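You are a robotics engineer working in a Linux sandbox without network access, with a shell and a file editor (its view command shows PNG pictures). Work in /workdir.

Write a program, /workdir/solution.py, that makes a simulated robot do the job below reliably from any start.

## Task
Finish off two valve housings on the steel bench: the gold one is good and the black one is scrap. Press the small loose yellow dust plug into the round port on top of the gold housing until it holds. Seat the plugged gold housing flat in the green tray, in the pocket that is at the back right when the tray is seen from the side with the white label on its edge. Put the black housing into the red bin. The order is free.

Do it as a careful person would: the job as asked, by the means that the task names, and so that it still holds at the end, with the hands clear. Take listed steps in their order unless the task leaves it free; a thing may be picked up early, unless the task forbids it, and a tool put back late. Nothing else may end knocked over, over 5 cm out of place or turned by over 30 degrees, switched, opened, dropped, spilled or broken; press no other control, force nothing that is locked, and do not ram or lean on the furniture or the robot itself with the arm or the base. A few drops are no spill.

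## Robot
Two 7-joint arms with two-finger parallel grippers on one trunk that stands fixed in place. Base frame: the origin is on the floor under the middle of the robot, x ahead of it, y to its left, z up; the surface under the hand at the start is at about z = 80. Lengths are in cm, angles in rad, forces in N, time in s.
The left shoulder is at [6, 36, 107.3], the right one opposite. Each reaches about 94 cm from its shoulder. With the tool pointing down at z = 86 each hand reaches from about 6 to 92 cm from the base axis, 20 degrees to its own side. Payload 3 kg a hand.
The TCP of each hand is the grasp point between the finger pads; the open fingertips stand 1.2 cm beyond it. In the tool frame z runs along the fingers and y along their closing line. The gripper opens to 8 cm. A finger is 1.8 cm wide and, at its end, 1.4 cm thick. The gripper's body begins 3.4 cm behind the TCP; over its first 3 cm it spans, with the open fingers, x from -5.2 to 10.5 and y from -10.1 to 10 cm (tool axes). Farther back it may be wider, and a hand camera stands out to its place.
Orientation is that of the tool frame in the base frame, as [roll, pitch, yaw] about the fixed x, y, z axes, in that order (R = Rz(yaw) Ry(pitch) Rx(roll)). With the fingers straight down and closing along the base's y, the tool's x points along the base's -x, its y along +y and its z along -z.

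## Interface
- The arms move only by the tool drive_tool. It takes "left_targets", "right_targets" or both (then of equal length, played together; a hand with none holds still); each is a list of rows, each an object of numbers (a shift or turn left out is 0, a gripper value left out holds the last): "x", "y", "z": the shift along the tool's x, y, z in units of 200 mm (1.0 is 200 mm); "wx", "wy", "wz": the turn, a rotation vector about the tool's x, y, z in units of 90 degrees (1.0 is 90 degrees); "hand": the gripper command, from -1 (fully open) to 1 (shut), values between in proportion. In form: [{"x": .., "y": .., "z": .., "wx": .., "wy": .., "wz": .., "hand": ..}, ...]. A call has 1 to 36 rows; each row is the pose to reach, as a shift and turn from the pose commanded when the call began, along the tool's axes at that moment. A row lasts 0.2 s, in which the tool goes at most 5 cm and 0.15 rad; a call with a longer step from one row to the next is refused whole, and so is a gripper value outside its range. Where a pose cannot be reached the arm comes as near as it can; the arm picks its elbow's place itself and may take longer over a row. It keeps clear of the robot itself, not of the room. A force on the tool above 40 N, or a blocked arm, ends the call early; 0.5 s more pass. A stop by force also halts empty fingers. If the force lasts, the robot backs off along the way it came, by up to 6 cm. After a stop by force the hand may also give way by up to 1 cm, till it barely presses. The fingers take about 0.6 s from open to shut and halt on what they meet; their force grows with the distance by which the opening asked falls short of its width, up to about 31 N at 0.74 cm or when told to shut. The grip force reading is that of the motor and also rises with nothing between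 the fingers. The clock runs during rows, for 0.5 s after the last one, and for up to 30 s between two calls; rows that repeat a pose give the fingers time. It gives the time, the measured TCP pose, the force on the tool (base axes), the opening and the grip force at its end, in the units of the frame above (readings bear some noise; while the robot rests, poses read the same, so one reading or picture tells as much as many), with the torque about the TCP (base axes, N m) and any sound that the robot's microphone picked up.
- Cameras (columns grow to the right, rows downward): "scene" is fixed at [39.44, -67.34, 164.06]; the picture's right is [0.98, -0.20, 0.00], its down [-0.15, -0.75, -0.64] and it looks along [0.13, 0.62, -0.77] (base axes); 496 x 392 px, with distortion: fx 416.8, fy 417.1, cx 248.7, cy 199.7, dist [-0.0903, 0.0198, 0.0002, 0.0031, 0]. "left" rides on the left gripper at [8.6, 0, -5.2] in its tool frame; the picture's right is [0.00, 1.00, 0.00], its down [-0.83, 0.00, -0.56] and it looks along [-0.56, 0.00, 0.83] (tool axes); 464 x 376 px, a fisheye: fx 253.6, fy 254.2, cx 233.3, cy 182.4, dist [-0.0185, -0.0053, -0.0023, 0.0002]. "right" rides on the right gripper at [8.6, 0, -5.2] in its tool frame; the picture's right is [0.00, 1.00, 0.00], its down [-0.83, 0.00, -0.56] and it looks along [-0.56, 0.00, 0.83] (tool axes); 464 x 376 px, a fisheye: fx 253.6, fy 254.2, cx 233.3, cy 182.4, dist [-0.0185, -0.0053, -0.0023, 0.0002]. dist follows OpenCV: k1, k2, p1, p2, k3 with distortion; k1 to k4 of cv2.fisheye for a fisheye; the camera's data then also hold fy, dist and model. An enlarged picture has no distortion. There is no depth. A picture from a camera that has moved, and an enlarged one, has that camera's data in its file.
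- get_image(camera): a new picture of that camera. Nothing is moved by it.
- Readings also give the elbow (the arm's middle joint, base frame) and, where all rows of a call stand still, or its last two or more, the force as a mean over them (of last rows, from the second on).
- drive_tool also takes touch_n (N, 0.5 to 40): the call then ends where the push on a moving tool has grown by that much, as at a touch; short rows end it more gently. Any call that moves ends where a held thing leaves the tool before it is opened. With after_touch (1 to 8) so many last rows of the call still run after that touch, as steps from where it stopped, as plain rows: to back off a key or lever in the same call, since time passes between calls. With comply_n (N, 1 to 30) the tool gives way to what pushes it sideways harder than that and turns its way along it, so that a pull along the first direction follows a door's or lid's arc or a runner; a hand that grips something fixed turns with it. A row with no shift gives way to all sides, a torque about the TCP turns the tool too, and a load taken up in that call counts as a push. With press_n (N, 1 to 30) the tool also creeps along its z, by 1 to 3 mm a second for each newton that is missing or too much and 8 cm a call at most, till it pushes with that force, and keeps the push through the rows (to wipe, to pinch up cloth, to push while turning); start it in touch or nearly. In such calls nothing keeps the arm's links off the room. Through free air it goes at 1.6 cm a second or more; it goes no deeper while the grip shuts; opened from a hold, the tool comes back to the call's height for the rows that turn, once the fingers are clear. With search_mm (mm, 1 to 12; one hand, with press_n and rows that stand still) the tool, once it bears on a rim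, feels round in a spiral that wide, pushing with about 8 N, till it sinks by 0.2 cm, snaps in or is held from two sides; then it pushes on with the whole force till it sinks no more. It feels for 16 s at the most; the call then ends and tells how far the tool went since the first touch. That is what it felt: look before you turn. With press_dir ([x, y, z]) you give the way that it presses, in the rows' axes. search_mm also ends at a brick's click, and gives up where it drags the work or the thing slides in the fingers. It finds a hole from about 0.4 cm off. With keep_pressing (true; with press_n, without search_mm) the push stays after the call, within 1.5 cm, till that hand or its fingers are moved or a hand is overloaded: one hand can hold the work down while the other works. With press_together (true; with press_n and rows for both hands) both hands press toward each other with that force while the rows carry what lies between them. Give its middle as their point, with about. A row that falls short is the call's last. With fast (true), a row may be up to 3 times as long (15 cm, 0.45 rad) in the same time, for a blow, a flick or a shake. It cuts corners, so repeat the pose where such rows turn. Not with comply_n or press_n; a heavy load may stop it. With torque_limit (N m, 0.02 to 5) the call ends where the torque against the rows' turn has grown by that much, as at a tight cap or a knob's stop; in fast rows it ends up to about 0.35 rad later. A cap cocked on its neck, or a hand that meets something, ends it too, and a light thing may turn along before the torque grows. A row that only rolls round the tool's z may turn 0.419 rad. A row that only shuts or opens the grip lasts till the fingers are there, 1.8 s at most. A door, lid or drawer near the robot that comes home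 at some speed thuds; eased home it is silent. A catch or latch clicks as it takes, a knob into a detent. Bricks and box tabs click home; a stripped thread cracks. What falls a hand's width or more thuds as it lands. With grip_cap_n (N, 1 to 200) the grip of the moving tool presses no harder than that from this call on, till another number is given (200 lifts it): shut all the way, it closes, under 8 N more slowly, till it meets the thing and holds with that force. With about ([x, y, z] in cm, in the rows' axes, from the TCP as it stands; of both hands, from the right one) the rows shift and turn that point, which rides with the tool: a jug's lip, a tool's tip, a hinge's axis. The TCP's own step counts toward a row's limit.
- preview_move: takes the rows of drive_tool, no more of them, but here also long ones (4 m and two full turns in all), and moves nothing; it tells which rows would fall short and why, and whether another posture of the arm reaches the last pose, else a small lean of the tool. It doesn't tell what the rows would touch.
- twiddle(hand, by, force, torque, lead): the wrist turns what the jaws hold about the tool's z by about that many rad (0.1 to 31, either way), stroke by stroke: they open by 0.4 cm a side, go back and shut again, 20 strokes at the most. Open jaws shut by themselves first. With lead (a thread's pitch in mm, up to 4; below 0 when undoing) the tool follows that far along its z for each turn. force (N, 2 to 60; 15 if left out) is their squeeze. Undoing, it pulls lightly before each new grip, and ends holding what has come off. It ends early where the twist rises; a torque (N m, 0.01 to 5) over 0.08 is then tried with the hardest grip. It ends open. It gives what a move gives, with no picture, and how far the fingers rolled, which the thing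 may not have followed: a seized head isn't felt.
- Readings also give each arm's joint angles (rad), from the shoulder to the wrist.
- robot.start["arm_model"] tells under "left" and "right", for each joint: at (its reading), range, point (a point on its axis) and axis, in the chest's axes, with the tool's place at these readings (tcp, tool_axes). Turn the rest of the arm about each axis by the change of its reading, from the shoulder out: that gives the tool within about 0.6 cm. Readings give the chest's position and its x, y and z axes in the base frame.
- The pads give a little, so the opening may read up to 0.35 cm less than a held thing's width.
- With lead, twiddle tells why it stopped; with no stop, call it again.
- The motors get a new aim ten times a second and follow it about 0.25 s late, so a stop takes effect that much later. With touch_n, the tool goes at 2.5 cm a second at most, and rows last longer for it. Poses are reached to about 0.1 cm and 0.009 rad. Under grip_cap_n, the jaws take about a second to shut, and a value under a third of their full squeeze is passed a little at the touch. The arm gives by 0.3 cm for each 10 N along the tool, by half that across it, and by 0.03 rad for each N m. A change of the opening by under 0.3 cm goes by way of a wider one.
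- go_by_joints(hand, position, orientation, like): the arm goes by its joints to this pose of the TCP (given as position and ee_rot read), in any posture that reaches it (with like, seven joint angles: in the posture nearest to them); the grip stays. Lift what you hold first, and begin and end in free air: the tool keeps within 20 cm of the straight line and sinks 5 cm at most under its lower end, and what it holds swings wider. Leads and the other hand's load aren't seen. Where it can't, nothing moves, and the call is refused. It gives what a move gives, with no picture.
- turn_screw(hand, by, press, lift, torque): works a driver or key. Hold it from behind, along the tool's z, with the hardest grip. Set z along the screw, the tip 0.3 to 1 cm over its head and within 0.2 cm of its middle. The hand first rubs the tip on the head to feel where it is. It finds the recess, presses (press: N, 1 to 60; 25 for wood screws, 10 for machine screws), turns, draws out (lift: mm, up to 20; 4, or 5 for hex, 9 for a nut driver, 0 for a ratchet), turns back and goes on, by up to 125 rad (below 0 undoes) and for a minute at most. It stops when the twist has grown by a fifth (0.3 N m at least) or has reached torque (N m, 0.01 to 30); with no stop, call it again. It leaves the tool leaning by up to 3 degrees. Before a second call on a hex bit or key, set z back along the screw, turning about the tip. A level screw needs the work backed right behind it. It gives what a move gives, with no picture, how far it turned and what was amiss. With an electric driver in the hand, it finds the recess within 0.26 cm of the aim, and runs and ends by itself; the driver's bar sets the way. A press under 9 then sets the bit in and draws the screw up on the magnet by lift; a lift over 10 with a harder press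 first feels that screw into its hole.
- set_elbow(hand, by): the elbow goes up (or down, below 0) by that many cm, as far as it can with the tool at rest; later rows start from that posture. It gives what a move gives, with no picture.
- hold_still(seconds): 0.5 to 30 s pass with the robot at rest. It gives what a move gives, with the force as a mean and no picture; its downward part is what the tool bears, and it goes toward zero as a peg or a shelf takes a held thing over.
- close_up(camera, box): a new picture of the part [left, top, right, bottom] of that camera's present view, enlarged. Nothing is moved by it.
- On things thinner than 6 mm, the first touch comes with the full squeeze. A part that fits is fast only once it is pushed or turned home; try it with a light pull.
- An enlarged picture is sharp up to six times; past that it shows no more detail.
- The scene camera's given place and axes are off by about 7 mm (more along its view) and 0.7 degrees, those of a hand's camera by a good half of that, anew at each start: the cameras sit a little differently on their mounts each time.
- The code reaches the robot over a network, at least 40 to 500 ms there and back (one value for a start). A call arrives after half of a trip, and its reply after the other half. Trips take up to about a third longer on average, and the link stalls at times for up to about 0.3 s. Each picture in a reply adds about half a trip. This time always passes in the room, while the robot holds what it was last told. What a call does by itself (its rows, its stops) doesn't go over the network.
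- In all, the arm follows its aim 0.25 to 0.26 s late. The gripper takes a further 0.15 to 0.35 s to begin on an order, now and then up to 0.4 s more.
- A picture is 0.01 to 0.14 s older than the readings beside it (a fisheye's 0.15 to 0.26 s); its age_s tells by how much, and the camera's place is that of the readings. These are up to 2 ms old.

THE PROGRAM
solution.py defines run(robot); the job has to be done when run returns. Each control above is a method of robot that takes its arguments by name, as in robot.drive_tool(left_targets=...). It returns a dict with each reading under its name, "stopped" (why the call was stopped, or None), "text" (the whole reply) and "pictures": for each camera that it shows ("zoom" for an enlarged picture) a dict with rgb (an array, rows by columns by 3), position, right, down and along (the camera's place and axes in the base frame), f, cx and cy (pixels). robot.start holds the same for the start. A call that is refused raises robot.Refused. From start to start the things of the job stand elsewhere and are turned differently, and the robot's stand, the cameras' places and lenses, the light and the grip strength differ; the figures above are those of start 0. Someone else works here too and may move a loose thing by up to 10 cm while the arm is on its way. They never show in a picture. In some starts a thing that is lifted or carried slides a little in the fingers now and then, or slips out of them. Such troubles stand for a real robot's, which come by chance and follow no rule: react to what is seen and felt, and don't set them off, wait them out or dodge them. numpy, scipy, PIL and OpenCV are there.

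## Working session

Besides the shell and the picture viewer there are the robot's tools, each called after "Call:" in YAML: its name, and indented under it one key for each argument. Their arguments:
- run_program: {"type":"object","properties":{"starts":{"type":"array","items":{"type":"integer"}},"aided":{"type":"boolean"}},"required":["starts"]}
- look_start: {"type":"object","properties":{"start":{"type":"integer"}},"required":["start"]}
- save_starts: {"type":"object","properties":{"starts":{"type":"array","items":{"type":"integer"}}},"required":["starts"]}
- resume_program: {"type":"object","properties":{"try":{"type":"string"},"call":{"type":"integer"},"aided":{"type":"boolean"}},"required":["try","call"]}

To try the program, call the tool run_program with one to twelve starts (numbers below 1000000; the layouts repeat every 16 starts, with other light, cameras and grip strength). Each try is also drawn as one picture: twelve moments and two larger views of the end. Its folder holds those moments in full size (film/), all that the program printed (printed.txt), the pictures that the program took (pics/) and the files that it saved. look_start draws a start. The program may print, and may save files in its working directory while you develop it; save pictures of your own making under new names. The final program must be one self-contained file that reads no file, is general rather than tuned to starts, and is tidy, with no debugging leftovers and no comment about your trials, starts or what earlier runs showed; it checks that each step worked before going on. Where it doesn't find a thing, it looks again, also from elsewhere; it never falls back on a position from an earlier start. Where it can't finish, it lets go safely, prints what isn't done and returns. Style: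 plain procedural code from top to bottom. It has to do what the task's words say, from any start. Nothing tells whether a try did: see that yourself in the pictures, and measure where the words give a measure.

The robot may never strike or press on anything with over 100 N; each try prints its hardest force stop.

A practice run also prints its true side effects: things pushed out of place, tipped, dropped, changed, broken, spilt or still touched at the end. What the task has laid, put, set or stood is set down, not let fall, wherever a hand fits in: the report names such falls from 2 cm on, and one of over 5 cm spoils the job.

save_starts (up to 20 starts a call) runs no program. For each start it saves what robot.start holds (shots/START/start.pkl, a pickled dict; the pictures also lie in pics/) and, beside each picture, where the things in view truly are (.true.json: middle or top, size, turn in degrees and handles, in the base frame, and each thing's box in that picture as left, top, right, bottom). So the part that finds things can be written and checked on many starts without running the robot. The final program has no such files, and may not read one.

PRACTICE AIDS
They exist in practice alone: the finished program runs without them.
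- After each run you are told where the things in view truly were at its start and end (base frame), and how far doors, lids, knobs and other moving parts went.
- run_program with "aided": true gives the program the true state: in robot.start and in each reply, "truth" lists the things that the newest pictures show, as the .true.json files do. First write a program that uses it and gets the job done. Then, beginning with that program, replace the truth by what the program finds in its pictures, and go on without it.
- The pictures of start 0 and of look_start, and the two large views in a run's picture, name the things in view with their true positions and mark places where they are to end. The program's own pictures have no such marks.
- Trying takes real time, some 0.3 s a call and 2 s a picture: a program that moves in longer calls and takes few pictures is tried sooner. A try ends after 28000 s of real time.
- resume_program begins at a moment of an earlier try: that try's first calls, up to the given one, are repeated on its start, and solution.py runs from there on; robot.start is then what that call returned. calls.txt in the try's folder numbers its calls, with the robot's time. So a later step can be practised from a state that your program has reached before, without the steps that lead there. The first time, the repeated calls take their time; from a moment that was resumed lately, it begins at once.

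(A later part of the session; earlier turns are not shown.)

View /workdir/view/a.jpg

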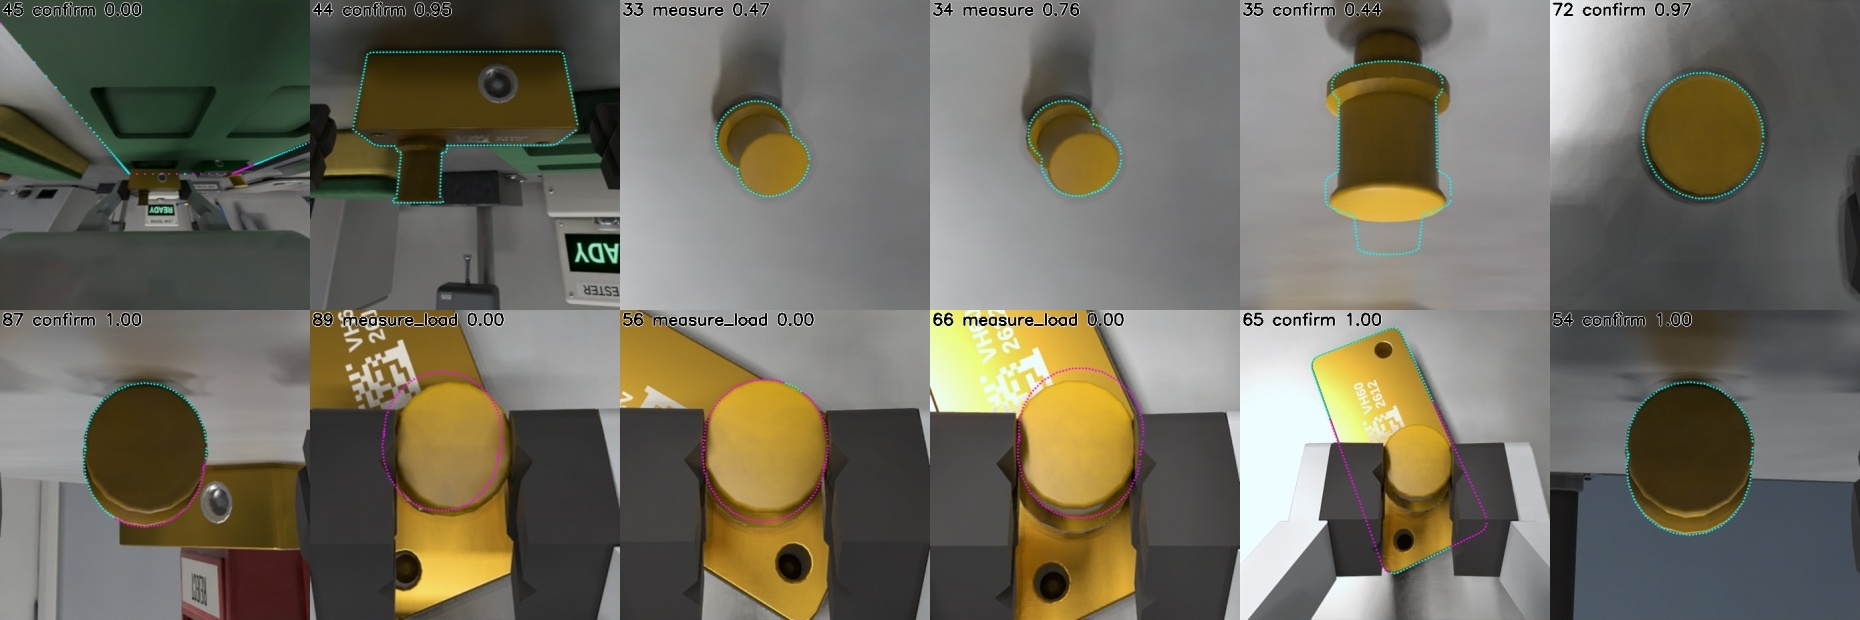

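```bash
cd /workdir; wc -l dev/main.py; sed -n 1,460p dev/main.py
```

```text
1365 dev/main.py
"""Put the black valve housing into the red bin, plug the gold one, and seat it in the green tray.

Things are found by colour in the hand cameras and located by fitting the outline of their shape to
enlarged pictures. Lengths are in cm and angles in degrees; poses are 4 x 4 matrices in the base frame.
A step that fails raises RuntimeError; the hand then lets go safely and the step begins with a new look.
"""
import itertools
import re

import cv2
import numpy as np
from numpy.linalg import inv, norm
from scipy.ndimage import distance_transform_edt, map_coordinates
from scipy.spatial.transform import Rotation


# ---------------------------------------------------------------- geometry

def frame(position=(0, 0, 0), rotation=np.eye(3)):
    pose = np.eye(4)
    pose[:3, :3], pose[:3, 3] = rotation, position
    return pose


def shift(x, y, z):
    return frame((x, y, z))


def twist(vector):
    """Pose from three shifts and a rotation vector in rad."""
    return frame(vector[:3], cv2.Rodrigues(np.array(vector[3:6], float))[0])


def turn(axis, degrees):
    return twist(np.radians(degrees) * np.eye(6)[3 + "xyz".index(axis)])


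def lifted(pose, height):
    return shift(0, 0, height) @ pose


def lean(pose):
    """Angle between a pose's z axis and the vertical."""
    return np.degrees(np.arccos(np.clip(pose[2, 2], -1, 1)))


def apply(pose, points):
    return np.asarray(points, float) @ pose[:3, :3].T + pose[:3, 3]


def unit(vector):
    return vector / max(norm(vector), 1e-9)


def grid(xs, ys, zs):
    return np.stack(np.meshgrid(xs, ys, zs, indexing="ij"), -1).reshape(-1, 3).astype(float)


def hand_pose(position, yaw, tilt=0, roll=0):
    """Fingers down, the camera toward the robot at yaw 0; a positive tilt raises the camera."""
    return frame(position) @ turn("z", yaw) @ turn("y", 180 + tilt) @ turn("x", roll)


def block(length, width, bottom, top, radius=0.0, at=(0, 0)):
    """Corners of a box with rounded upright edges."""
    arc = np.radians(np.linspace(0, 90, 5 if radius else 1))
    corner = np.column_stack([length / 2 - radius + radius * np.cos(arc), width / 2 - radius + radius * np.sin(arc)])
    ring = np.vstack([corner * signs for signs in itertools.product((1, -1), repeat=2)]) + at
    return np.vstack([np.column_stack([ring, np.full(len(ring), z)]) for z in (bottom, top)])


def drum(lower, upper, bottom, top):
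    """Corners of an upright cone frustum with these two diameters."""
    arc = np.linspace(0, 2 * np.pi, 24, endpoint=False)
    return np.vstack([np.column_stack([size / 2 * np.cos(arc), size / 2 * np.sin(arc), np.full(24, z)])
                      for size, z in ((lower, bottom), (upper, top))])


def skin(profile, y_from, y_to, spacing=0.9):
    """Points on the surface of a polygon in x and z that is drawn out along y."""
    profile = np.array(profile, float)
    rim = np.vstack([np.linspace(a, b, int(norm(b - a) / spacing) + 1, endpoint=False)
                     for a, b in zip(profile, np.roll(profile, -1, axis=0))])
    inner = (rim[::2] + profile.mean(axis=0)) / 2
    ys = np.linspace(y_from, y_to, int((y_to - y_from) / spacing) + 2)
    return np.vstack([np.insert(rim, 1, y, axis=1) for y in ys] + [np.insert(inner, 1, y, axis=1) for y in ys[[0, -1]]])


def box_skin(parts):
    """Points on the boxes round these parts."""
    bounds = [(*part.min(axis=0), *part.max(axis=0)) for part in parts]
    return np.vstack([skin([(x0, z0), (x1, z0), (x1, z1), (x0, z1)], y0, y1) for x0, y0, z0, x1, y1, z1 in bounds])


def placed(pose, parts):
    return [(pose, part) for part in parts]


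def crossed(solids, eye, points, depth=np.inf, margin=0.0):
    """Which sight lines from the eye through the points meet the box round a (pose, part) within depth times that."""
    hit = np.zeros(len(points), bool)
    for pose, part in solids:
        origin = apply(inv(pose), eye)
        rays = apply(inv(pose), points) - origin + 1e-9
        a, b = (part.min(axis=0) - margin - origin) / rays, (part.max(axis=0) + margin - origin) / rays
        enter, leave = np.minimum(a, b).max(axis=1), np.maximum(a, b).min(axis=1)
        hit |= (enter < leave) & (leave > 0) & (enter < depth)
    return hit


# ---------------------------------------------------------------- the things, each about its own middle

GOLD, BLACK = "gold housing", "black housing"
HOUSING = [block(5.98, 2.78, -1.05, 1.05, 0.3)]
MARKING = np.vstack([grid(np.linspace(0.3, 0.75, 8), np.linspace(-0.3, 0.6, 14), [1.05]),
                     grid(np.linspace(0.95, 1.6, 6), np.linspace(-0.1, 0.5, 6), [1.05])])
PLUG = [drum(0.72, 0.86, -1.03, -0.46), drum(1.49, 1.49, -0.46, -0.24),
        drum(1.18, 1.18, -0.24, 0.95), drum(1.35, 1.35, 0.95, 1.03)]
PLUG_SEAT = shift(-1.3, -0.2, 1.61)       # the plug, pressed home, in the housing's frame
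PLUG_STEM = 0.57
LOOSE_PLUG, IN_PORT, FAST = "loose", "in the port", "fast"
PLUGGED_HOUSING = HOUSING + [apply(PLUG_SEAT, part) for part in PLUG[1:]]

TRAY = [block(19.0, 14.4, -0.8, 0.8)]     # the label is on the -y edge and the pocket floors lie at z = 0
POCKETS = [(4.7, 3.6), (-4.7, 3.6), (4.7, -3.6), (-4.7, -3.6)]
SEAT = shift(*POCKETS[0], 1.05)           # a housing in the back right pocket, in the tray's frame

BIN = [block(1.0, 23.4, -6.2, 6.2, at=(6.95, 0)), block(1.0, 23.4, -6.2, 6.2, at=(-6.95, 0)),
       block(14.9, 1.6, -6.2, 6.2, at=(0, 10.9)), block(14.9, 1.0, -6.2, 0.2, at=(0, -11.2)),
       block(14.9, 23.4, -6.2, -5.8)]     # side walls, back wall, low front wall, floor
BIN_FLOOR, BIN_RIM = -5.8, 6.2

# The ways a thing can rest, each with the yaws at which to try it.
FLAT, HALF, FULL = np.eye(4), range(0, 180, 30), range(0, 360, 30)
BOX_RESTS = [(FLAT, HALF), (turn("x", 90), HALF), (turn("y", 90), HALF)]
PLUGGED_RESTS = [(rest, FULL) for rest in (FLAT, turn("x", 90), turn("x", -90),
                                           turn("y", 90), turn("y", -90), turn("y", 156))]
PLUG_RESTS = [(FLAT, [0]), (turn("x", 180), [0]), (turn("y", 94), FULL)]

# For each thing: the hand that handles it, its colour, its area seen from above (cm2), how far an edge may
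# lie off its outline, how far a first guess may be off, and its size between the fingers.
THINGS = {
    GOLD: dict(hand="left", colour="yellow", area=(7, 50), slack=0.08, reach=1.2,
               parts=HOUSING, rests=BOX_RESTS, size=(5.98, 2.78, 2.1)),
    BLACK: dict(hand="right", colour="black", area=(7, 50), slack=0.08, reach=1.2,
                parts=HOUSING, rests=BOX_RESTS, size=(5.98, 2.78, 2.1)),
    "plug": dict(hand="left", colour="yellow", area=(0.8, 7), slack=0.05, reach=0.6,
                 parts=PLUG, rests=PLUG_RESTS, size=(1.18, 1.18, 2.06)),
    "tray": dict(hand="left", colour="green", area=(130, 450), slack=0.15, reach=2.5,
                 parts=TRAY, rests=[(FLAT, range(0, 180, 15))]),
    "bin": dict(hand="right", colour="red", area=(200, 1100), slack=0.35, reach=4.0,
                parts=BIN, rests=[(FLAT, range(0, 360, 15))]),
}

# How freely a fit may shift (cm) and turn (rad) a thing, and how far a camera may sit off its mount.
RESTING = (5, 5, 0.02, 0.001, 0.001, 0.5)
LEVEL = (5, 5, 0.6, 0.001, 0.001, 0.5)
LOOSE = (5, 5, 1.5, 0.3, 0.3, 0.5)
BETWEEN_PADS = (0.15, 0.04, 0.15, 0.01, 0.15, 0.01)
MOUNT_SPREAD = (0.4, 0.4, 0.5, 0.007, 0.007, 0.007)

# ---------------------------------------------------------------- the robot

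SIDE = {"left": 1, "right": -1}
OTHER = {"left": "right", "right": "left"}
FINGERTIP = 1.2
LIFT = 2.6
LIGHT_GRIP, FULL_GRIP = 4, 200
PALM = block(4.4, 20.4, -16.0, -3.4)
HAND_SKIN = np.vstack([
    box_skin([block(4.4, 20.4, -10.0, -3.4), block(2.4, 3.6, -9.0, -4.6, at=(-4.1, 0))]),
    skin([(9.35, -5.0), (7.4, -6.5), (9.2, -9.0), (11.3, -7.4)], -1.4, 1.4),
    skin([(7.8, -6.8), (2.2, -9.0), (2.6, -10.5), (8.2, -8.3)], -0.8, 0.8),
    *[drum(size, size, z, z - 1) for size, z in ((6.4, -8.9), (9, -11), (9, -13), (9, -15), (10, -18), (10, -22))],
])
ARM_SLICE = drum(7, 12, -6, -3)
TILTS = (0, 7, -7, 14, -14, 21, -21, 28, -28, 35, -35, 42, -42, 49, 56, 62)
PARKED = {"left": hand_pose((46, 40, 116), 0), "right": hand_pose((46, -44, 116), 0)}
LOOKOUTS = {
    "left": [hand_pose((55, 10, 114), 0, 15), hand_pose((46, -2, 112), -20, 28), hand_pose((70, 8, 108), -120, 30),
             hand_pose((52, 26, 112), 0, 15)],
    "right": [hand_pose((55, -28, 114), 0, 15), hand_pose((48, -4, 112), 20, 28), hand_pose((68, -12, 110), 120, 30),
              hand_pose((54, -44, 116), 0, 25)],
}
# Views round a thing: yaw from the middle of the wrist's range, tilt, distance, and its place in the picture.
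VIEWS_ROUND = ((35, -10, 22, (-0.3, -0.1)), (95, 10, 24, (0, -0.3)), (-35, 10, 19, (0.3, 0)),
               (-95, 28, 22, (0, 0)), (-125, -10, 20, (0, 0)), (125, -10, 20, (0, 0)))

# The height map of the bench, and the margins (cm) that the hand must, should and likes to keep.
MAP_CORNER, MAP_CELL, MAP_CELLS = np.array([20.0, -75.0]), 0.2, (448, 704)
MARGINS = (0.35, 1.0, 1.8)

state = {}


# ---------------------------------------------------------------- what is known of the bench

def shape(name):
    return PLUGGED_HOUSING if name == GOLD and state["plug"] != LOOSE_PLUG else THINGS[name]["parts"]


def corners(name, pose):
    return apply(pose, np.vstack(shape(name)))


def tray_contents():
    """The finished housings that stood in the tray from the outset, and the places of their plugs."""
    pockets = state["filled"] if "tray" in state["known"] else []
    return [[(state["known"]["tray"], block(*size, at=pocket)) for pocket in pockets]
            for size in ((6.4, 3.2, 0, 2.2), (4.4, 2.2, 2.2, 3.8))]


def obstacles(skip=None):
    """The parts of all known things but one, as (pose, part)."""
    housings, plugs = tray_contents()
    return housings + plugs + [(pose, part) for name, pose in state["known"].items() if name != skip
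                               for part in shape(name)]


def cells(points):
    indices = np.round((np.asarray(points)[..., :2] - MAP_CORNER) / MAP_CELL).astype(np.int32)
    return np.clip(indices, 0, np.array(MAP_CELLS, np.int32) - 1)


def map_points(height, every=1):
    return grid(*[corner + MAP_CELL * np.arange((every - 1) / 2, count, every)
                  for corner, count in zip(MAP_CORNER, MAP_CELLS)], np.atleast_1d(height))


def disc(diameter):
    return cv2.getStructuringElement(cv2.MORPH_ELLIPSE, (round(diameter / MAP_CELL) | 1,) * 2)


def terrain(skip=None):
    """A height map for each margin. Clutter is only roughly known, so it doesn't count in the tightest one."""
    heights = np.full(MAP_CELLS, state["bench"], np.float32)
    for points in sorted((apply(*solid) for solid in obstacles(skip)), key=lambda points: points[:, 2].max()):
        cv2.fillConvexPoly(heights, cv2.convexHull(cells(points)[:, ::-1].copy()), float(points[:, 2].max()))
    layers = [heights] + [np.maximum(heights, state["clutter"])] * 2
    return np.dstack([cv2.dilate(layer, disc(2 * margin)) for layer, margin in zip(layers, MARGINS)])


def above(ground, points):
    """For each of the height maps, how high the lowest of these points is above it."""
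    return (points[:, 2:] - ground[tuple(cells(points).T)]).min(axis=0)


def fingers(opening):
    return [block(width, thick, bottom, top, at=(0, side * (opening / 2 + out + thick / 2)))
            for side in (1, -1)
            for width, thick, out, bottom, top in ((1.8, 1.5, 0, -1.0, FINGERTIP), (2.1, 2.3, 0.4, -3.4, -1.0))]


def arm_joints(hand, pose):
    """Shoulder, elbow and wrist of an elbow-up arm with its tool at this pose."""
    shoulder = np.array([6, 36 * SIDE[hand], 107.3])
    flange, axis = apply(pose, (0, 0, -21)), pose[:3, 2]
    elbow = shoulder + (0, 0, 20)
    for _ in range(3):
        back = elbow - flange
        wrist = flange + 8.8 * unit(back - axis * (back @ axis))
        span, line = norm(wrist - shoulder), unit(wrist - shoulder)
        along = (32.7 ** 2 - 39.3 ** 2 + span ** 2) / (2 * span)
        elbow = shoulder + along * line + np.sqrt(max(32.7 ** 2 - along ** 2, 0)) * unit((0, 0, 1) - line * line[2])
    return shoulder, elbow, wrist


def strain(hand, pose):
    """0 for an easy pose, growing toward the arm's stretch and the wrist's stops; infinite out of reach."""
    shoulder, elbow, wrist = arm_joints(hand, pose)
    x, y, _ = apply(inv(pose), wrist)
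    roll = abs((np.degrees(np.arctan2(y, x)) + 45 * SIDE[hand] + 180) % 360 - 180)
    bend = np.degrees(np.arccos(unit(wrist - elbow) @ pose[:3, 2]))
    stretch = norm(wrist - shoulder)
    if stretch > 70.8 or roll > 157 or not 12 < bend < 140:
        return np.inf
    return max(0, stretch - 67) / 2 + max(0, roll - 120) / 20 + max(0, 30 - bend, bend - 120) / 10


def headroom(hand, pose, tips, ground):
    """For each margin, how far the arm could sink from this pose; tips are the fingers' and their load's points."""
    _, elbow, wrist = arm_joints(hand, pose)
    body = np.vstack([apply(pose, HAND_SKIN)] + [ARM_SLICE + wrist + back * unit(elbow - wrist) for back in (0, 7, 14)])
    return np.minimum(above(ground, body) - MARGINS, above(ground, apply(pose, tips)))


def awkwardness(hand, pose, tips, ground, least=0.05):
    """Cost of working at this pose; infinite where it is out of reach or has under the least headroom."""
    cost = max(strain(hand, pose), strain(hand, lifted(pose, 4)))
    if cost == np.inf:
        return cost
    tight, fair, wide = headroom(hand, pose, tips, ground)
    return np.inf if tight < least else cost + max(0, -fair) + 0.3 * max(0, -wide)


def best(options):
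    """The cheapest of these (cost, value) pairs; its value is None if no cost is finite."""
    return min([(np.inf, None), *options], key=lambda option: option[0])


def cheapest(options, failure):
    cost, value = best(options)
    if cost == np.inf:
        raise RuntimeError(failure)
    return value


# ---------------------------------------------------------------- moving

def call(control, **arguments):
    reply = getattr(state["robot"], control)(**arguments)
    state["readings"].update(reply)
    if state["plug"] == FAST and re.search(r"heard:.*\bpop\b", reply["text"]):
        state["plug"] = IN_PORT
    return reply


def tool(hand):
    readings = state["readings"]
    return frame(readings[hand + "_position"], Rotation.from_euler("xyz", readings[hand + "_ee_rot"]).as_matrix())


def width(hand):
    return state["readings"][hand + "_gripper_width"]


def middle_yaw(hand, position):
    """The yaw at which the wrist is halfway between its stops."""
    return np.degrees(np.arctan2(position[1] - 36 * SIDE[hand], position[0] - 6)) - 45 * SIDE[hand]


def coordinates(hand, pose):
    """Position, yaw, tilt and roll; the yaw is counted so that the wrist never has to pass its stop."""
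    yaw, tilt, roll = Rotation.from_matrix((turn("y", 180) @ pose)[:3, :3]).as_euler("ZYX", degrees=True)
    middle = middle_yaw(hand, pose[:3, 3])
    return np.r_[pose[:3, 3], middle + (-yaw - middle + 180) % 360 - 180, tilt, roll]


def turning(hand, start, goal):
    return norm((coordinates(hand, goal) - coordinates(hand, start))[3:])


def between(hand, poses, step, angle):
    """Evenly spaced poses on the straight ways from each of these to the next, without the first."""
    way = np.array([coordinates(hand, pose) for pose in poses])
    change = np.diff(way, axis=0)
    lengths = np.maximum(norm(change[:, :3], axis=1) / step, np.abs(change[:, 3:]).sum(axis=1) / angle)
    marks = np.r_[0, np.cumsum(lengths + 1e-9)]
    places = np.linspace(0, marks[-1], int(marks[-1]) + 2)[1:]
    return [hand_pose(c[:3], *c[3:]) for c in np.column_stack([np.interp(places, marks, column) for column in way.T])]


def steps(hand, goals, step, angle):
    return between(hand, [state["aim"][hand], *goals], step, angle)


def check_hold(hand):
    held = state["held"][hand]
    if held and (width(hand) < 0.3 or "left the tool" in state["readings"]["text"]):
        state["held"][hand] = None
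        state["last seen"][held["name"]] = np.r_[tool(hand)[:2, 3], state["bench"] + 1]
        raise RuntimeError(f"the {held['name']} slipped out of the fingers")
    if held and abs(width(hand) - held["size"]) > 0.5:
        held["size"] = width(hand)
        raise RuntimeError(f"the {held['name']} has turned in the fingers")


def drive(hand, poses, **options):
    """Plays the poses as rows and comes to rest; gives the reason if the arm was stopped on the way.

    Rows count from the commanded pose, which is kept as the aim and corrected by the readings.
    """
    poses = list(poses) + [poses[-1]] * 2
    while poses:
        count = len(poses) if len(poses) <= 23 else 20
        rows = []
        for pose in poses[:count]:
            step = inv(state["aim"][hand]) @ pose
            values = np.r_[step[:3, 3] / 20, Rotation.from_matrix(step[:3, :3]).as_rotvec() / (np.pi / 2)]
            rows.append(dict(zip(("x", "y", "z", "wx", "wy", "wz"), values.tolist())))
        stopped = call("drive_tool", **{hand + "_targets": rows}, **options)["stopped"]
        aim, poses = poses[count - 1], poses[count:]
        miss = tool(hand)[:3, 3] - aim[:3, 3]
        if not stopped and (norm(miss) > 1.0 or turning(hand, tool(hand), aim) > 3):
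            stopped = "it is not where it was sent"
        state["aim"][hand] = tool(hand) if stopped else shift(*(0.2 * miss)) @ aim
        check_hold(hand)
        if stopped:
            return stopped
    return None


def move(hand, *goals):
    """Goes straight from goal to goal, more slowly with a load, and checks that it got there."""
    stopped = drive(hand, steps(hand, goals, *((2.0, 6.5) if state["held"][hand] else (4.0, 7.5))))
    if stopped:
        raise RuntimeError(f"the {hand} hand did not get to its goal ({stopped})")


def settle(hand, goal, tolerance=0.12):
    """Goes to the goal and corrects the small error that a move leaves."""
    move(hand, goal)
    for _ in range(4):
        miss = tool(hand)[:3, 3] - goal[:3, 3]
        if norm(miss * (1, 1, 0.6)) < tolerance:
            return
        state["aim"][hand] = shift(*(0.5 * miss)) @ state["aim"][hand]
        move(hand, goal)


def feel(hand, goal, step=0.45):
    """Goes slowly to the goal and stops at a touch; tells whether there was one."""
    return drive(hand, steps(hand, [goal], step, 3.0), touch_n=4) is not None


def rise(hand, height):
    """Goes straight up by this much, drawing back toward the shoulder where the arm is too short for it."""
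    start = tool(hand)
    back = unit((arm_joints(hand, start)[0] - start[:3, 3]) * (1, 1, 0))
    goals = [shift(*(distance * back)) @ lifted(start, height) for distance in range(6)]
    move(hand, next((goal for goal in goals if strain(hand, goal) < np.inf), goals[0]))


def tip_points(hand):
    """Points on a hand's fingers and their load, in its tool frame."""
    held = state["held"][hand]
    load = [apply(held["pose"], box_skin(shape(held["name"])))] if held else []
    return np.vstack([box_skin(fingers(width(hand)))] + load)


def ways(hand, start, goal):
    """The straight way, then detours: turning first or last, with another tilt halfway, or nearer to the shoulder."""
    first, last = coordinates(hand, start), coordinates(hand, goal)
    middle = (first + last) / 2
    nearer = np.r_[(middle[:2] + (50, 20 * SIDE[hand])) / 2, middle[2]]
    detours = [[], [(*first[:3], *last[3:])], [(*last[:3], *first[3:])]]
    for tilt in (0, 25, -25):
        detours += [[(*middle[:4], tilt, 0)], [(*first[:4], tilt, 0), (*last[:4], tilt, 0)],
                    [(*nearer, first[3], tilt, 0), (*nearer, last[3], tilt, 0)]]
    return [[start, *[hand_pose(c[:3], *c[3:]) for c in detour], goal] for detour in detours]


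def raised(hand, way, tips, ground):
    """The poses along a way, each no higher than it takes to keep the hand and its load clear of everything."""
    poses = way[:1] + between(hand, way, 1.5, 5.0)
    rooms = np.array([(headroom(hand, pose, tips, ground) - (np.inf, 3, 0)).max() for pose in poses])
    wanted = min([2.0] + [room for room in rooms[[0, -1]] if room > 0.8])
    apart = np.abs(np.arange(len(poses))[:, None] - np.arange(len(poses)))
    lifts = np.maximum(wanted - rooms - 2.0 * np.maximum(apart - 1, 0), 0).max(axis=1)
    lifts = np.minimum(np.maximum.accumulate(lifts), np.maximum.accumulate(lifts[::-1])[::-1])
    return [lifted(pose, lift) for pose, lift in zip(poses, lifts)]


def travel(hand, goal):
    """Goes to the goal by the lowest way that is clear and within reach."""
    ground, tips, start, options = terrain(), tip_points(hand), state["aim"][hand], []
    for way in ways(hand, start, goal):
        poses = raised(hand, way, tips, ground)
        excess = max(pose[2, 3] for pose in poses) - max(start[2, 3], goal[2, 3])
        cost = excess + 3 * sum(strain(hand, pose) == np.inf for pose in poses[2:])
```

```bash
cd /workdir; sed -n 460,930p dev/main.py
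```

```text
        cost = excess + 3 * sum(strain(hand, pose) == np.inf for pose in poses[2:])
        options.append((cost + 0.1 * len(poses), poses))
        if cost < 2.5 and len(way) == 2:
            break
    poses = best(options)[1]
    if poses[-1][2, 3] < goal[2, 3] + 2.5:
        return move(hand, *poses, goal)
    move(hand, *poses)
    if feel(hand, goal):
        raise RuntimeError(f"the {hand} hand met something on its way down")


def set_opening(hand, opening):
    call("drive_tool", **{hand + "_targets": [{"hand": 1 - opening / 4}] * 2})


def squeeze(hand, force):
    call("drive_tool", **{hand + "_targets": [{"hand": 1}] * 4}, grip_cap_n=force)


def park(hand):
    if norm(tool(hand)[:3, 3] - PARKED[hand][:3, 3]) > 3:
        travel(hand, PARKED[hand])


# ---------------------------------------------------------------- pictures

def make_view(hand, picture):
    """A picture with its colour cast removed and its camera's and tool's poses."""
    left, _, right = np.linalg.svd(np.column_stack([picture["right"], picture["down"], picture["along"]]))
    given = frame(picture["position"], left @ right)
    return dict(picture, hand=hand, given=given, tool=tool(hand), opening=width(hand), tints={},
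                rgb=picture["rgb"].astype(np.float32) / state["white"][hand])


def camera(view, mount=None):
    return view["given"] @ twist(state["mount"][view["hand"]] if mount is None else mount)


def eye(view):
    return camera(view)[:3, 3]


def project(view, points, mount=None):
    pose = camera(view, mount)
    local = (np.asarray(points, float) - pose[:3, 3]) @ pose[:3, :3]
    if view.get("model") == "fisheye":
        radius = np.hypot(local[..., 0], local[..., 1]) + 1e-9
        angle = np.minimum(np.arctan2(radius, local[..., 2]), 1.5)
        scale = angle * np.polyval(np.r_[view["dist"][::-1], 1], angle ** 2) / radius
    else:
        scale = 1 / np.maximum(local[..., 2], 0.5)
    return local[..., :2] * scale[..., None] * (view["f"], view.get("fy", view["f"])) + (view["cx"], view["cy"])


def sample(image, pixels, outside=0.0):
    return map_coordinates(image, [pixels[..., 1], pixels[..., 0]], order=1, cval=outside)


def colours_at(view, points):
    pixels = project(view, points)
    return np.column_stack([sample(view["rgb"][..., channel], pixels) for channel in range(3)])


def tint(view, colour):
    """Per pixel: about 1 for that colour and 0 for bare steel; 'black' is a colourless darkness on a log scale."""
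    if colour not in view["tints"]:
        rgb = cv2.GaussianBlur(view["rgb"], (0, 0), 0.8)
        red, green, blue = np.moveaxis(rgb, -1, 0)
        level = rgb.max(axis=-1) + 20
        view["tints"][colour] = {
            "yellow": (np.minimum(red, green) - blue) / level / 0.45,
            "green": (green - np.maximum(red, blue)) / level / 0.3,
            "red": (red - np.maximum(green, blue)) / level / 0.5,
            "black": np.log(275 / level) / 0.9 * (1.2 - 1.5 * np.clip(np.ptp(rgb, axis=-1) / level, 0.13, 0.5)),
        }[colour]
    return view["tints"][colour]


def wide_view(hand):
    return make_view(hand, state["robot"].get_image(camera=hand)["pictures"][hand])


def close_view(hand, points, margin=0.8):
    """An enlarged picture of these points and a margin (cm) round them."""
    lens = state["lens"][hand]
    lens = dict(lens, given=tool(hand) @ inv(lens["tool"]) @ lens["given"])
    rows, columns = lens["rgb"].shape[:2]
    pixels = project(lens, points)
    margin *= lens["f"] / norm(np.mean(points, axis=0) - eye(lens))
    half = int(np.clip(np.ptp(pixels, axis=0).max() / 2 + margin, 39, rows / 2 - 1))
    u, v = np.clip((pixels.min(axis=0) + pixels.max(axis=0)) / 2, half, (columns - 1 - half, rows - 1 - half))
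    box = [int(u) - half, int(v) - half, int(u) + half, int(v) + half]
    return make_view(hand, state["robot"].close_up(camera=hand, box=box)["pictures"]["zoom"])


def confusing(view, name):
    """The parts that a thing can't be told from in this view: the hand, its load, and things of a like colour."""
    solids = placed(view["tool"], [PALM] + fingers(view["opening"]))
    held = state["held"][view["hand"]]
    if held and held["name"] != name:
        solids += placed(view["tool"] @ held["pose"], shape(held["name"]))
    if name in (GOLD, "plug"):
        other = "plug" if name == GOLD else GOLD
        solids += tray_contents()[1] + [(state["known"][thing], part) for thing in (other, BLACK, "bin")
                                        if thing in state["known"] and (name == "plug" or thing == other)
                                        for part in shape(thing)]
    return solids


def hidden(view, points, name=None):
    """Which points can't be made out: off the picture, behind something, or against something confusing."""
    rows, columns = view["rgb"].shape[:2]
    pixels = project(view, points)
    return ((pixels < 5).any(axis=1) | (pixels > (columns - 6, rows - 6)).any(axis=1)
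            | crossed(confusing(view, name), eye(view), points, margin=0.08)
            | crossed(obstacles(name), eye(view), points, 0.985))


# ---------------------------------------------------------------- fitting a shape's outline to pictures

def outline(view, parts, pose):
    """Points along the outline of these convex parts (in their frame) and its outward normals in the picture."""
    filled = np.zeros(view["rgb"].shape[:2], np.uint8)
    points, normals = [], []
    for part in parts:
        pixels = np.clip(project(view, apply(pose, part)), -3000, 3000)
        order = cv2.convexHull(pixels.astype(np.float32), returnPoints=False)[:, 0]
        cv2.fillConvexPoly(filled, np.round(pixels[order] * 16).astype(np.int32), 1, shift=4)
        order = np.r_[order, order[0]]
        sides = np.diff(pixels[order], axis=0)
        lengths = norm(sides, axis=1) + 1e-9
        marks = np.r_[0, np.cumsum(lengths)]
        places = np.linspace(0, marks[-1], int(np.clip(marks[-1] / 5, 24, 250)) + 2)[1:-1]
        side = np.searchsorted(marks, places) - 1
        share = ((places - marks[side]) / lengths[side])[:, None]
        points.append(part[order[side]] * (1 - share) + part[order[side + 1]] * share)
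        normals.append(sides[side, ::-1] * (1, -1) / lengths[side, None])
    points, normals = np.vstack(points), np.vstack(normals)
    outer = sample(filled, np.round(project(view, apply(pose, points)) + 2 * normals)) == 0
    return points[outer], normals[outer]


def glancing(view, pose, points):
    """Which points on a housing belong only to faces that are seen so flatly that they mirror the bench."""
    sight = apply(inv(pose), eye(view)) - points
    on_face = np.abs(points) > HOUSING[0].max(axis=0) - 0.31
    cosines = (on_face * np.sign(points) * sight).max(axis=1) / norm(sight, axis=1)
    return (cosines > 0.03) & (cosines < 0.3)


def find_edges(view, name, pose, reach):
    """Looks across the outline, this far (cm) to either side, for the place where the thing's colour ends."""
    points, normals = outline(view, shape(name), pose)
    seen = ~hidden(view, apply(pose, points), name)
    if name == GOLD:
        seen &= ~glancing(view, pose, points)
    points, normals = points[seen], normals[seen]
    scale = view["f"] / norm(pose[:3, 3] - eye(view))
    span = int(np.clip(reach * scale, 3, 70))
    marks = np.arange(-span - 3, span + 4)
    pixels = project(view, apply(pose, points))
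    lines = np.clip(pixels[:, None] + marks[:, None] * normals[:, None], 0, np.array(view["rgb"].shape[1::-1]) - 1)
    profile = sample(tint(view, THINGS[name]["colour"]), lines)
    drop = profile[:, :-4] - profile[:, 4:]
    index = 1 + np.argmax(drop[:, 1:-1] * (1 - 0.3 * np.abs(marks[3:-3]) / span), axis=1)
    before, peak, after = (drop[np.arange(len(index)), index + k] for k in (-1, 0, 1))
    offsets = marks[index + 2] + np.clip(0.5 * (before - after) / np.minimum(before - 2 * peak + after, -1e-6), -1, 1)
    return dict(view=view, points=points, normals=normals, pixels=pixels + offsets[:, None] * normals,
                offsets=offsets, clear=peak > 0.2, span=span, scale=scale, share=seen.sum() / max(len(seen), 1))


def agreement(name, pose, views, least_seen=0.3):
    """The share of the visible outline that has an edge on it, in the worst of the views."""
    slack = THINGS[name]["slack"] * min(2, np.sqrt(len(views)))
    edges = [find_edges(view, name, pose, 2.5 * slack) for view in views]
    return min(np.mean(e["clear"] & (np.abs(e["offsets"]) < max(1.2, slack * e["scale"])))
               if e["share"] > least_seen else 0.0 for e in edges)


def fit(name, pose, views, freedom, reach, axes=np.eye(3), mount_too=False, least_seen=0.3):
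    """Moves a pose, and the camera's mount if asked, until the outline lies on the edges; gives it with its score."""
    hand, slack = views[0]["hand"], THINGS[name]["slack"]
    pivot = frame(pose[:3, 3], axes)
    local = inv(pivot) @ pose
    count = 12 if mount_too else 6
    stiffness = 1 / np.r_[freedom, MOUNT_SPREAD][:count] ** 2
    values = np.r_[np.zeros(6), state["mount"][hand]]

    def misses(trial):
        moved = pivot @ twist(trial) @ local
        return np.concatenate([((project(e["view"], apply(moved, e["points"]), trial[6:]) - e["pixels"])
                                * e["normals"]).sum(axis=1) for e in edges])

    for distance in np.geomspace(max(reach, 2 * slack), 1.5 * slack, 7):
        edges = [find_edges(view, name, pose, distance) for view in views]
        weights = np.concatenate([e["clear"] * 60 / max(len(e["clear"]), 60) for e in edges])
        widths = np.concatenate([np.full(len(e["clear"]), max(1.0, e["span"] / 4)) for e in edges])
        base = misses(values)
        slopes = np.column_stack([(misses(values + 1e-4 * np.eye(12)[k]) - base) / 1e-4 for k in range(count)])
        change = np.zeros(count)
        for softness in (4, 2, 1, 1):
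            trust = weights / (1 + ((base + slopes @ change) / (softness * widths)) ** 2)
            change = -np.linalg.solve(slopes.T @ (slopes * trust[:, None]) + np.diag(stiffness),
                                      slopes.T @ (trust * base) + stiffness * values[:count])
        values[:count] += change
        pose = pivot @ twist(values) @ local
        state["mount"][hand] = values[6:].copy()
    return pose, agreement(name, pose, views, least_seen)


def best_fit(name, guesses, views):
    """Fits a thing as it rests in each guess, and the best of these at any height and lean if none will do."""
    reach = THINGS[name]["reach"]
    freedom = RESTING if views[0]["hand"] in state["calibrated"] else LEVEL
    fits = sorted((fit(name, guess, views, freedom, reach) for guess in guesses), key=lambda result: -result[1])
    if fits[0][1] > 0.85 or name in ("tray", "bin"):
        return fits[0]
    loose = [fit(name, pose, views, LOOSE, reach) for pose, _ in fits[:8]]
    possible = [(pose, score) for pose, score in loose
                if score > fits[0][1] + 0.12 and -0.4 < corners(name, pose)[:, 2].min() - state["bench"] < 2.5]
    return max(possible, key=lambda result: result[1], default=fits[0])


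# ---------------------------------------------------------------- finding things

def rest_height(name, rest=FLAT):
    return state["bench"] - corners(name, rest)[:, 2].min()


def blobs(view, name):
    """Middles of the patches that have the thing's colour and size, as if they lay on the bench."""
    colour, points = THINGS[name]["colour"], map_points(rest_height(name))
    image = sample(tint(view, colour), project(view, points), 3.0 * (colour == "black")).reshape(MAP_CELLS)
    if colour == "black":
        image = cv2.morphologyEx(image, cv2.MORPH_CLOSE, disc(1.4))
        image = cv2.morphologyEx(image, cv2.MORPH_TOPHAT, disc(6.0))
    mask = (image > 0.45).astype(np.uint8)
    mask[mask > 0] = ~crossed(confusing(view, name), eye(view), points[mask.ravel() > 0], margin=0.15)
    if name != "plug":
        mask = cv2.morphologyEx(mask, cv2.MORPH_CLOSE, disc(1.8 if name == GOLD else 0.8))
    mask = cv2.morphologyEx(mask, cv2.MORPH_OPEN, disc(0.6 if name == "plug" else 1.4))
    _, _, stats, middles = cv2.connectedComponentsWithStats(mask)
    low, high = THINGS[name]["area"]
    return [np.r_[MAP_CORNER + MAP_CELL * middle[::-1], points[0, 2]]
            for middle, area in zip(middles[1:], stats[1:, cv2.CC_STAT_AREA] * MAP_CELL ** 2) if low < area < high]


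def guesses_at(name, middle, view):
    """Each way the thing can rest on the sight line through this point, on the bench or on what stands there."""
    def on_sight_line(height):
        return eye(view) + (middle - eye(view)) * (height - eye(view)[2]) / (middle[2] - eye(view)[2])

    support = terrain(name)[tuple(cells(on_sight_line(middle[2] + 2)))][0] - state["bench"]
    levels = [0, support - 0.8, support] if 1.2 < support < 2.5 and "size" in THINGS[name] else [0]
    rests = PLUGGED_RESTS if shape(name) is PLUGGED_HOUSING else THINGS[name]["rests"]
    return [frame(on_sight_line(level + rest_height(name, rest))) @ turn("z", yaw) @ rest
            for level in levels for rest, yaws in rests for yaw in yaws]


def spot(hand, name, ruled_out=()):
    """Looks for a thing from where the hand is; notes its rough pose and gives the picture of it, or None."""
    extent = grid(*[(-1, 1)] * 3) * np.abs(np.vstack(shape(name))).max(axis=0)[[0, 0, 2]]
    near = state["last seen"].get(name, (52, 0, 80))
    found, least = None, 0.6 if "size" in THINGS[name] else 0.7
    middles = [point for point in blobs(wide_view(hand), name) if all(norm(point - no) > 2 for no in ruled_out)]
    for middle in sorted(middles, key=lambda point: norm(point - near))[:6]:
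        view = close_view(hand, middle + extent * ((1.6, 1.6, 1) if name == "bin" else 1), 1.5)
        middle = min(blobs(view, name) or [middle], key=lambda point: norm(point - middle))
        pose, score = best_fit(name, guesses_at(name, middle, view), [view])
        if name == "tray" and score > least:
            pose = orient_tray(pose, view)
        if score > least and pose is not None:
            found, least, state["known"][name] = view, score, pose
        if least > 0.85:
            break
    return found


def facing(view, pose, point, normal):
    """Cosine between a face's normal and the way from it to the camera."""
    return unit(eye(view) - apply(pose, point)) @ pose[:3, :3] @ normal


def label_evidence(view, pose):
    """1 if the tray's -y edge shows the label, -1 if it shows none, 0 if it can't be seen."""
    middle, beside = (apply(pose, grid(xs, [-7.2], np.linspace(-0.35, 0.35, 4)))
                      for xs in (np.linspace(-2.3, 2.3, 20), [-8, -6.5, -5, 5, 6.5, 8]))
    if facing(view, pose, (0, -7.2, 0), (0, -1, 0)) < 0.2 or hidden(view, middle, "tray").mean() > 0.3:
        return 0
    green_middle, green_beside = (np.median(sample(tint(view, "green"), project(view, points)))
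                                  for points in (middle, beside))
    return 0 if green_beside < 0.35 else 1 if green_middle < 0.5 * green_beside else -1


def orient_tray(pose, view):
    """Turns the tray's pose by its label and, the first time, notes which pockets are filled. None if it can't."""
    poses = [pose, pose @ turn("z", 180)]
    first, second = (label_evidence(view, option) for option in poses)
    if first == second:
        return None
    pose = poses[int(second > first)]
    if not state["filled"]:
        plain = np.median(colours_at(view, apply(pose, grid(np.linspace(-8, 8, 17), [-0.5, 0.5], [0.8]))), axis=0)
        inside = grid(np.linspace(-2.5, 2.5, 11), np.linspace(-1, 1, 7), [1.5])
        odd = [norm(colours_at(view, apply(pose, inside + (*pocket, 0))) - plain, axis=1) for pocket in POCKETS]
        state["filled"] = [pocket for pocket, off in zip(POCKETS[1:], odd[1:]) if np.median(off) > 0.35 * norm(plain)]
    return pose


def marking_contrast(view, pose):
    """How much whiter the top face is where the code is printed than on the port's side; 0 if it faces away."""
    if facing(view, pose, (0, 0, 1.05), (0, 0, 1)) < 0.25:
        return 0.0
    printed, plain = (sample(tint(view, "yellow"), project(view, apply(pose, MARKING * signs)))
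                      for signs in ((1, 1, 1), (-1, -1, 1)))
    return plain.mean() - printed.mean() - 0.08


def orient_housing(pose, views):
    """Settles by the printed code and the plug where the port is, which the outline of a box leaves open."""
    return max([pose] + [pose @ turn(axis, 180) for axis in "xyz"], key=lambda option: (
        sum(marking_contrast(view, option) for view in views) + agreement(GOLD, option, views)))


def view_pose(hand, place, yaw, tilt, distance, aim=(0, 0), skip=None):
    """A free pose, near this yaw and tilt, with a clear sight of a place; None if there is none."""
    lens = state["lens"][hand]
    mount = inv(lens["tool"]) @ lens["given"]
    sight = mount[:3, :3] @ unit(np.r_[aim, 1.0])
    ground, whole, tips, options = terrain(skip), terrain(), tip_points(hand), []
    for more_yaw, more_tilt, back in itertools.product((0, 20, -20, 45, -45), (0, 14, 28, 42), (0, 5, 10, 15)):
        goal = hand_pose(place, yaw + more_yaw, tilt + more_tilt) @ frame(-mount[:3, 3] - (distance + back) * sight)
        lines = np.linspace(place + grid([-2, 0, 2], [-2, 0, 2], [2]), (goal @ mount)[:3, 3], 40)
        unseen = np.mean([above(ground, line)[0] < 0 for line in np.swapaxes(lines, 0, 1)])
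        cost = awkwardness(hand, goal, tips, whole, least=3.0)
        options.append((cost + abs(more_yaw) / 40 + more_tilt / 20 + back / 7 + 10 * unseen, goal))
    return best(options)[1]


def views_round(name):
    """Goes round a thing and gives an enlarged picture of it from each side."""
    hand = THINGS[name]["hand"]
    for offset, tilt, distance, aim in VIEWS_ROUND:
        place = state["known"][name][:3, 3]
        goal = view_pose(hand, place, middle_yaw(hand, place) + SIDE[hand] * offset, tilt, distance, aim, name)
        if goal is not None:
            travel(hand, goal)
            yield close_view(hand, corners(name, state["known"][name]), 1.8)


def calibrate(name, first):
    """Measures how a hand's camera sits on its mount, and the bench's height, from views round a housing."""
    hand, views = THINGS[name]["hand"], [first]
    for view in views_round(name):
        pose, before = state["known"][name], state["mount"][hand]
        if fit(name, pose, [view], LEVEL, 1.4)[1] < 0.6:
            continue
        pose, score = fit(name, pose, views + [view], LEVEL, 1.4, mount_too=True)
        if score < 0.6:
            state["mount"][hand] = before
            continue
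        state["known"][name] = pose
        views.append(view)
        if len(views) == 5:
            state["bench"] = corners(name, pose)[:, 2].min()
            state["calibrated"].add(hand)
            return views
    state["mount"][hand] = np.zeros(6)
    return None


def measure(name, first):
    """Fits a spotted thing to its first picture and one from another side; gives both, or None if none agree."""
    for view in itertools.islice(views_round(name), 4):
        pose, score = best_fit(name, [state["known"][name]], [first, view])
        if score < 0.8:
            pose, score = best_fit(name, [pose] + guesses_at(name, state["known"][name][:3, 3], first), [first, view])
        if score > 0.68:
            state["known"][name] = pose
            return [first, view]
    return None


def lookouts(name):
    """The poses from which to look for a thing: over the whole bench, then round the place where it was last."""
    hand = THINGS[name]["hand"]
    yield from LOOKOUTS[hand]
    if name in state["last seen"]:
        place = state["last seen"][name]
        for offset in (120, 40, -40, -120):
            yield view_pose(hand, place, middle_yaw(hand, place) + SIDE[hand] * offset, -20, 20)
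    yield LOOKOUTS[hand][0]


def find(name):
    """Finds a thing afresh and measures its pose."""
    hand = THINGS[name]["hand"]
    if name in state["known"]:
        state["last seen"][name] = state["known"].pop(name)[:3, 3]
    if width(hand) < 7.5:
        set_opening(hand, 8)
    ruled_out = []
    for lookout in (pose for pose in lookouts(name) if pose is not None):
        if norm(tool(hand)[:3, 3] - lookout[:3, 3]) > 1.5:
            travel(hand, lookout)
        first = spot(hand, name, ruled_out)
        if first is None:
            continue
        if name in ("tray", "bin"):
            return
        views = measure(name, first) if hand in state["calibrated"] else calibrate(name, first)
        if views:
            if name == GOLD:
                state["known"][name] = orient_housing(state["known"][name], views)
            return
        ruled_out.append(state["known"].pop(name)[:3, 3])
    raise RuntimeError(f"the {name} is nowhere to be seen")


def confirm(hand, name, reach=0.7):
    """Measures a known thing again from where the hand is; tells how far it is off, or None if it isn't there."""
    before = state["known"][name]
    pose, score = fit(name, before, [close_view(hand, corners(name, before), reach)], RESTING, reach)
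    if score < 0.62:
        return None
    state["known"][name] = pose
    return norm(corners(name, pose) - corners(name, before), axis=1).max()


def map_clutter(views):
    """Heights of whatever else stands on the bench: the space that shows one and the same colour in all views."""
    levels = state["bench"] + np.arange(1, 22, 1.5)
    points = map_points(levels, 8)
    seen = np.array([~hidden(view, points) for view in views])
    rgb = np.array([colours_at(view, points) * ~crossed(obstacles(), eye(view), points, margin=1.0)[:, None]
                    for view in views])
    hues = seen[..., None] * (rgb - rgb.mean(axis=2, keepdims=True)) / (rgb.max(axis=2, keepdims=True) + 20)
    shared = (hues * hues.sum(axis=0)).sum(axis=2) / (norm(hues.sum(axis=0), axis=1) + 1e-9)
    alike = (shared > 0.15) & (shared > 0.8 * norm(hues, axis=2))
    solid = (alike.sum(axis=0) >= 3) & ~(seen & ~alike).any(axis=0)
    heights = (solid.reshape(MAP_CELLS[0] // 8, -1, len(levels)) * (levels + 0.75)).max(axis=2)
    state["clutter"] = np.kron(heights, np.ones((8, 8))).astype(np.float32)


def survey(robot):
    """Takes the first look round: colour cast, the things of the job, and what else stands in the way."""
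    views = []
    for hand in SIDE:
        picture = robot.start["pictures"][hand]
        steel = picture["rgb"][20:150, 80:380].reshape(-1, 3).astype(np.float32)
        steel = steel[(steel.max(axis=1) < 240) & (steel.min(axis=1) > 0.6 * steel.max(axis=1) + 10)]
        state["white"][hand] = np.median(steel / steel.mean(axis=1, keepdims=True), axis=0)
        state["lens"][hand], state["aim"][hand] = make_view(hand, picture), tool(hand)
        views.append(state["lens"][hand])
    for hand in ("right", "left"):
        move(hand, LOOKOUTS[hand][0])
    for hand in SIDE:
        views.append(wide_view(hand))
    for name in ("bin", "tray"):
        attempt(f"find the {name}", find, name)
    for name in (GOLD, BLACK, "plug"):
        spot(THINGS[name]["hand"], name)
    state["sites"] = [pose[:2, 3] for pose in state["known"].values()]
    map_clutter(views)


# ---------------------------------------------------------------- gripping and letting go

def pinch(place, yaw, tilt):
    """The tool pose whose fingertips' middle is at this place."""
```

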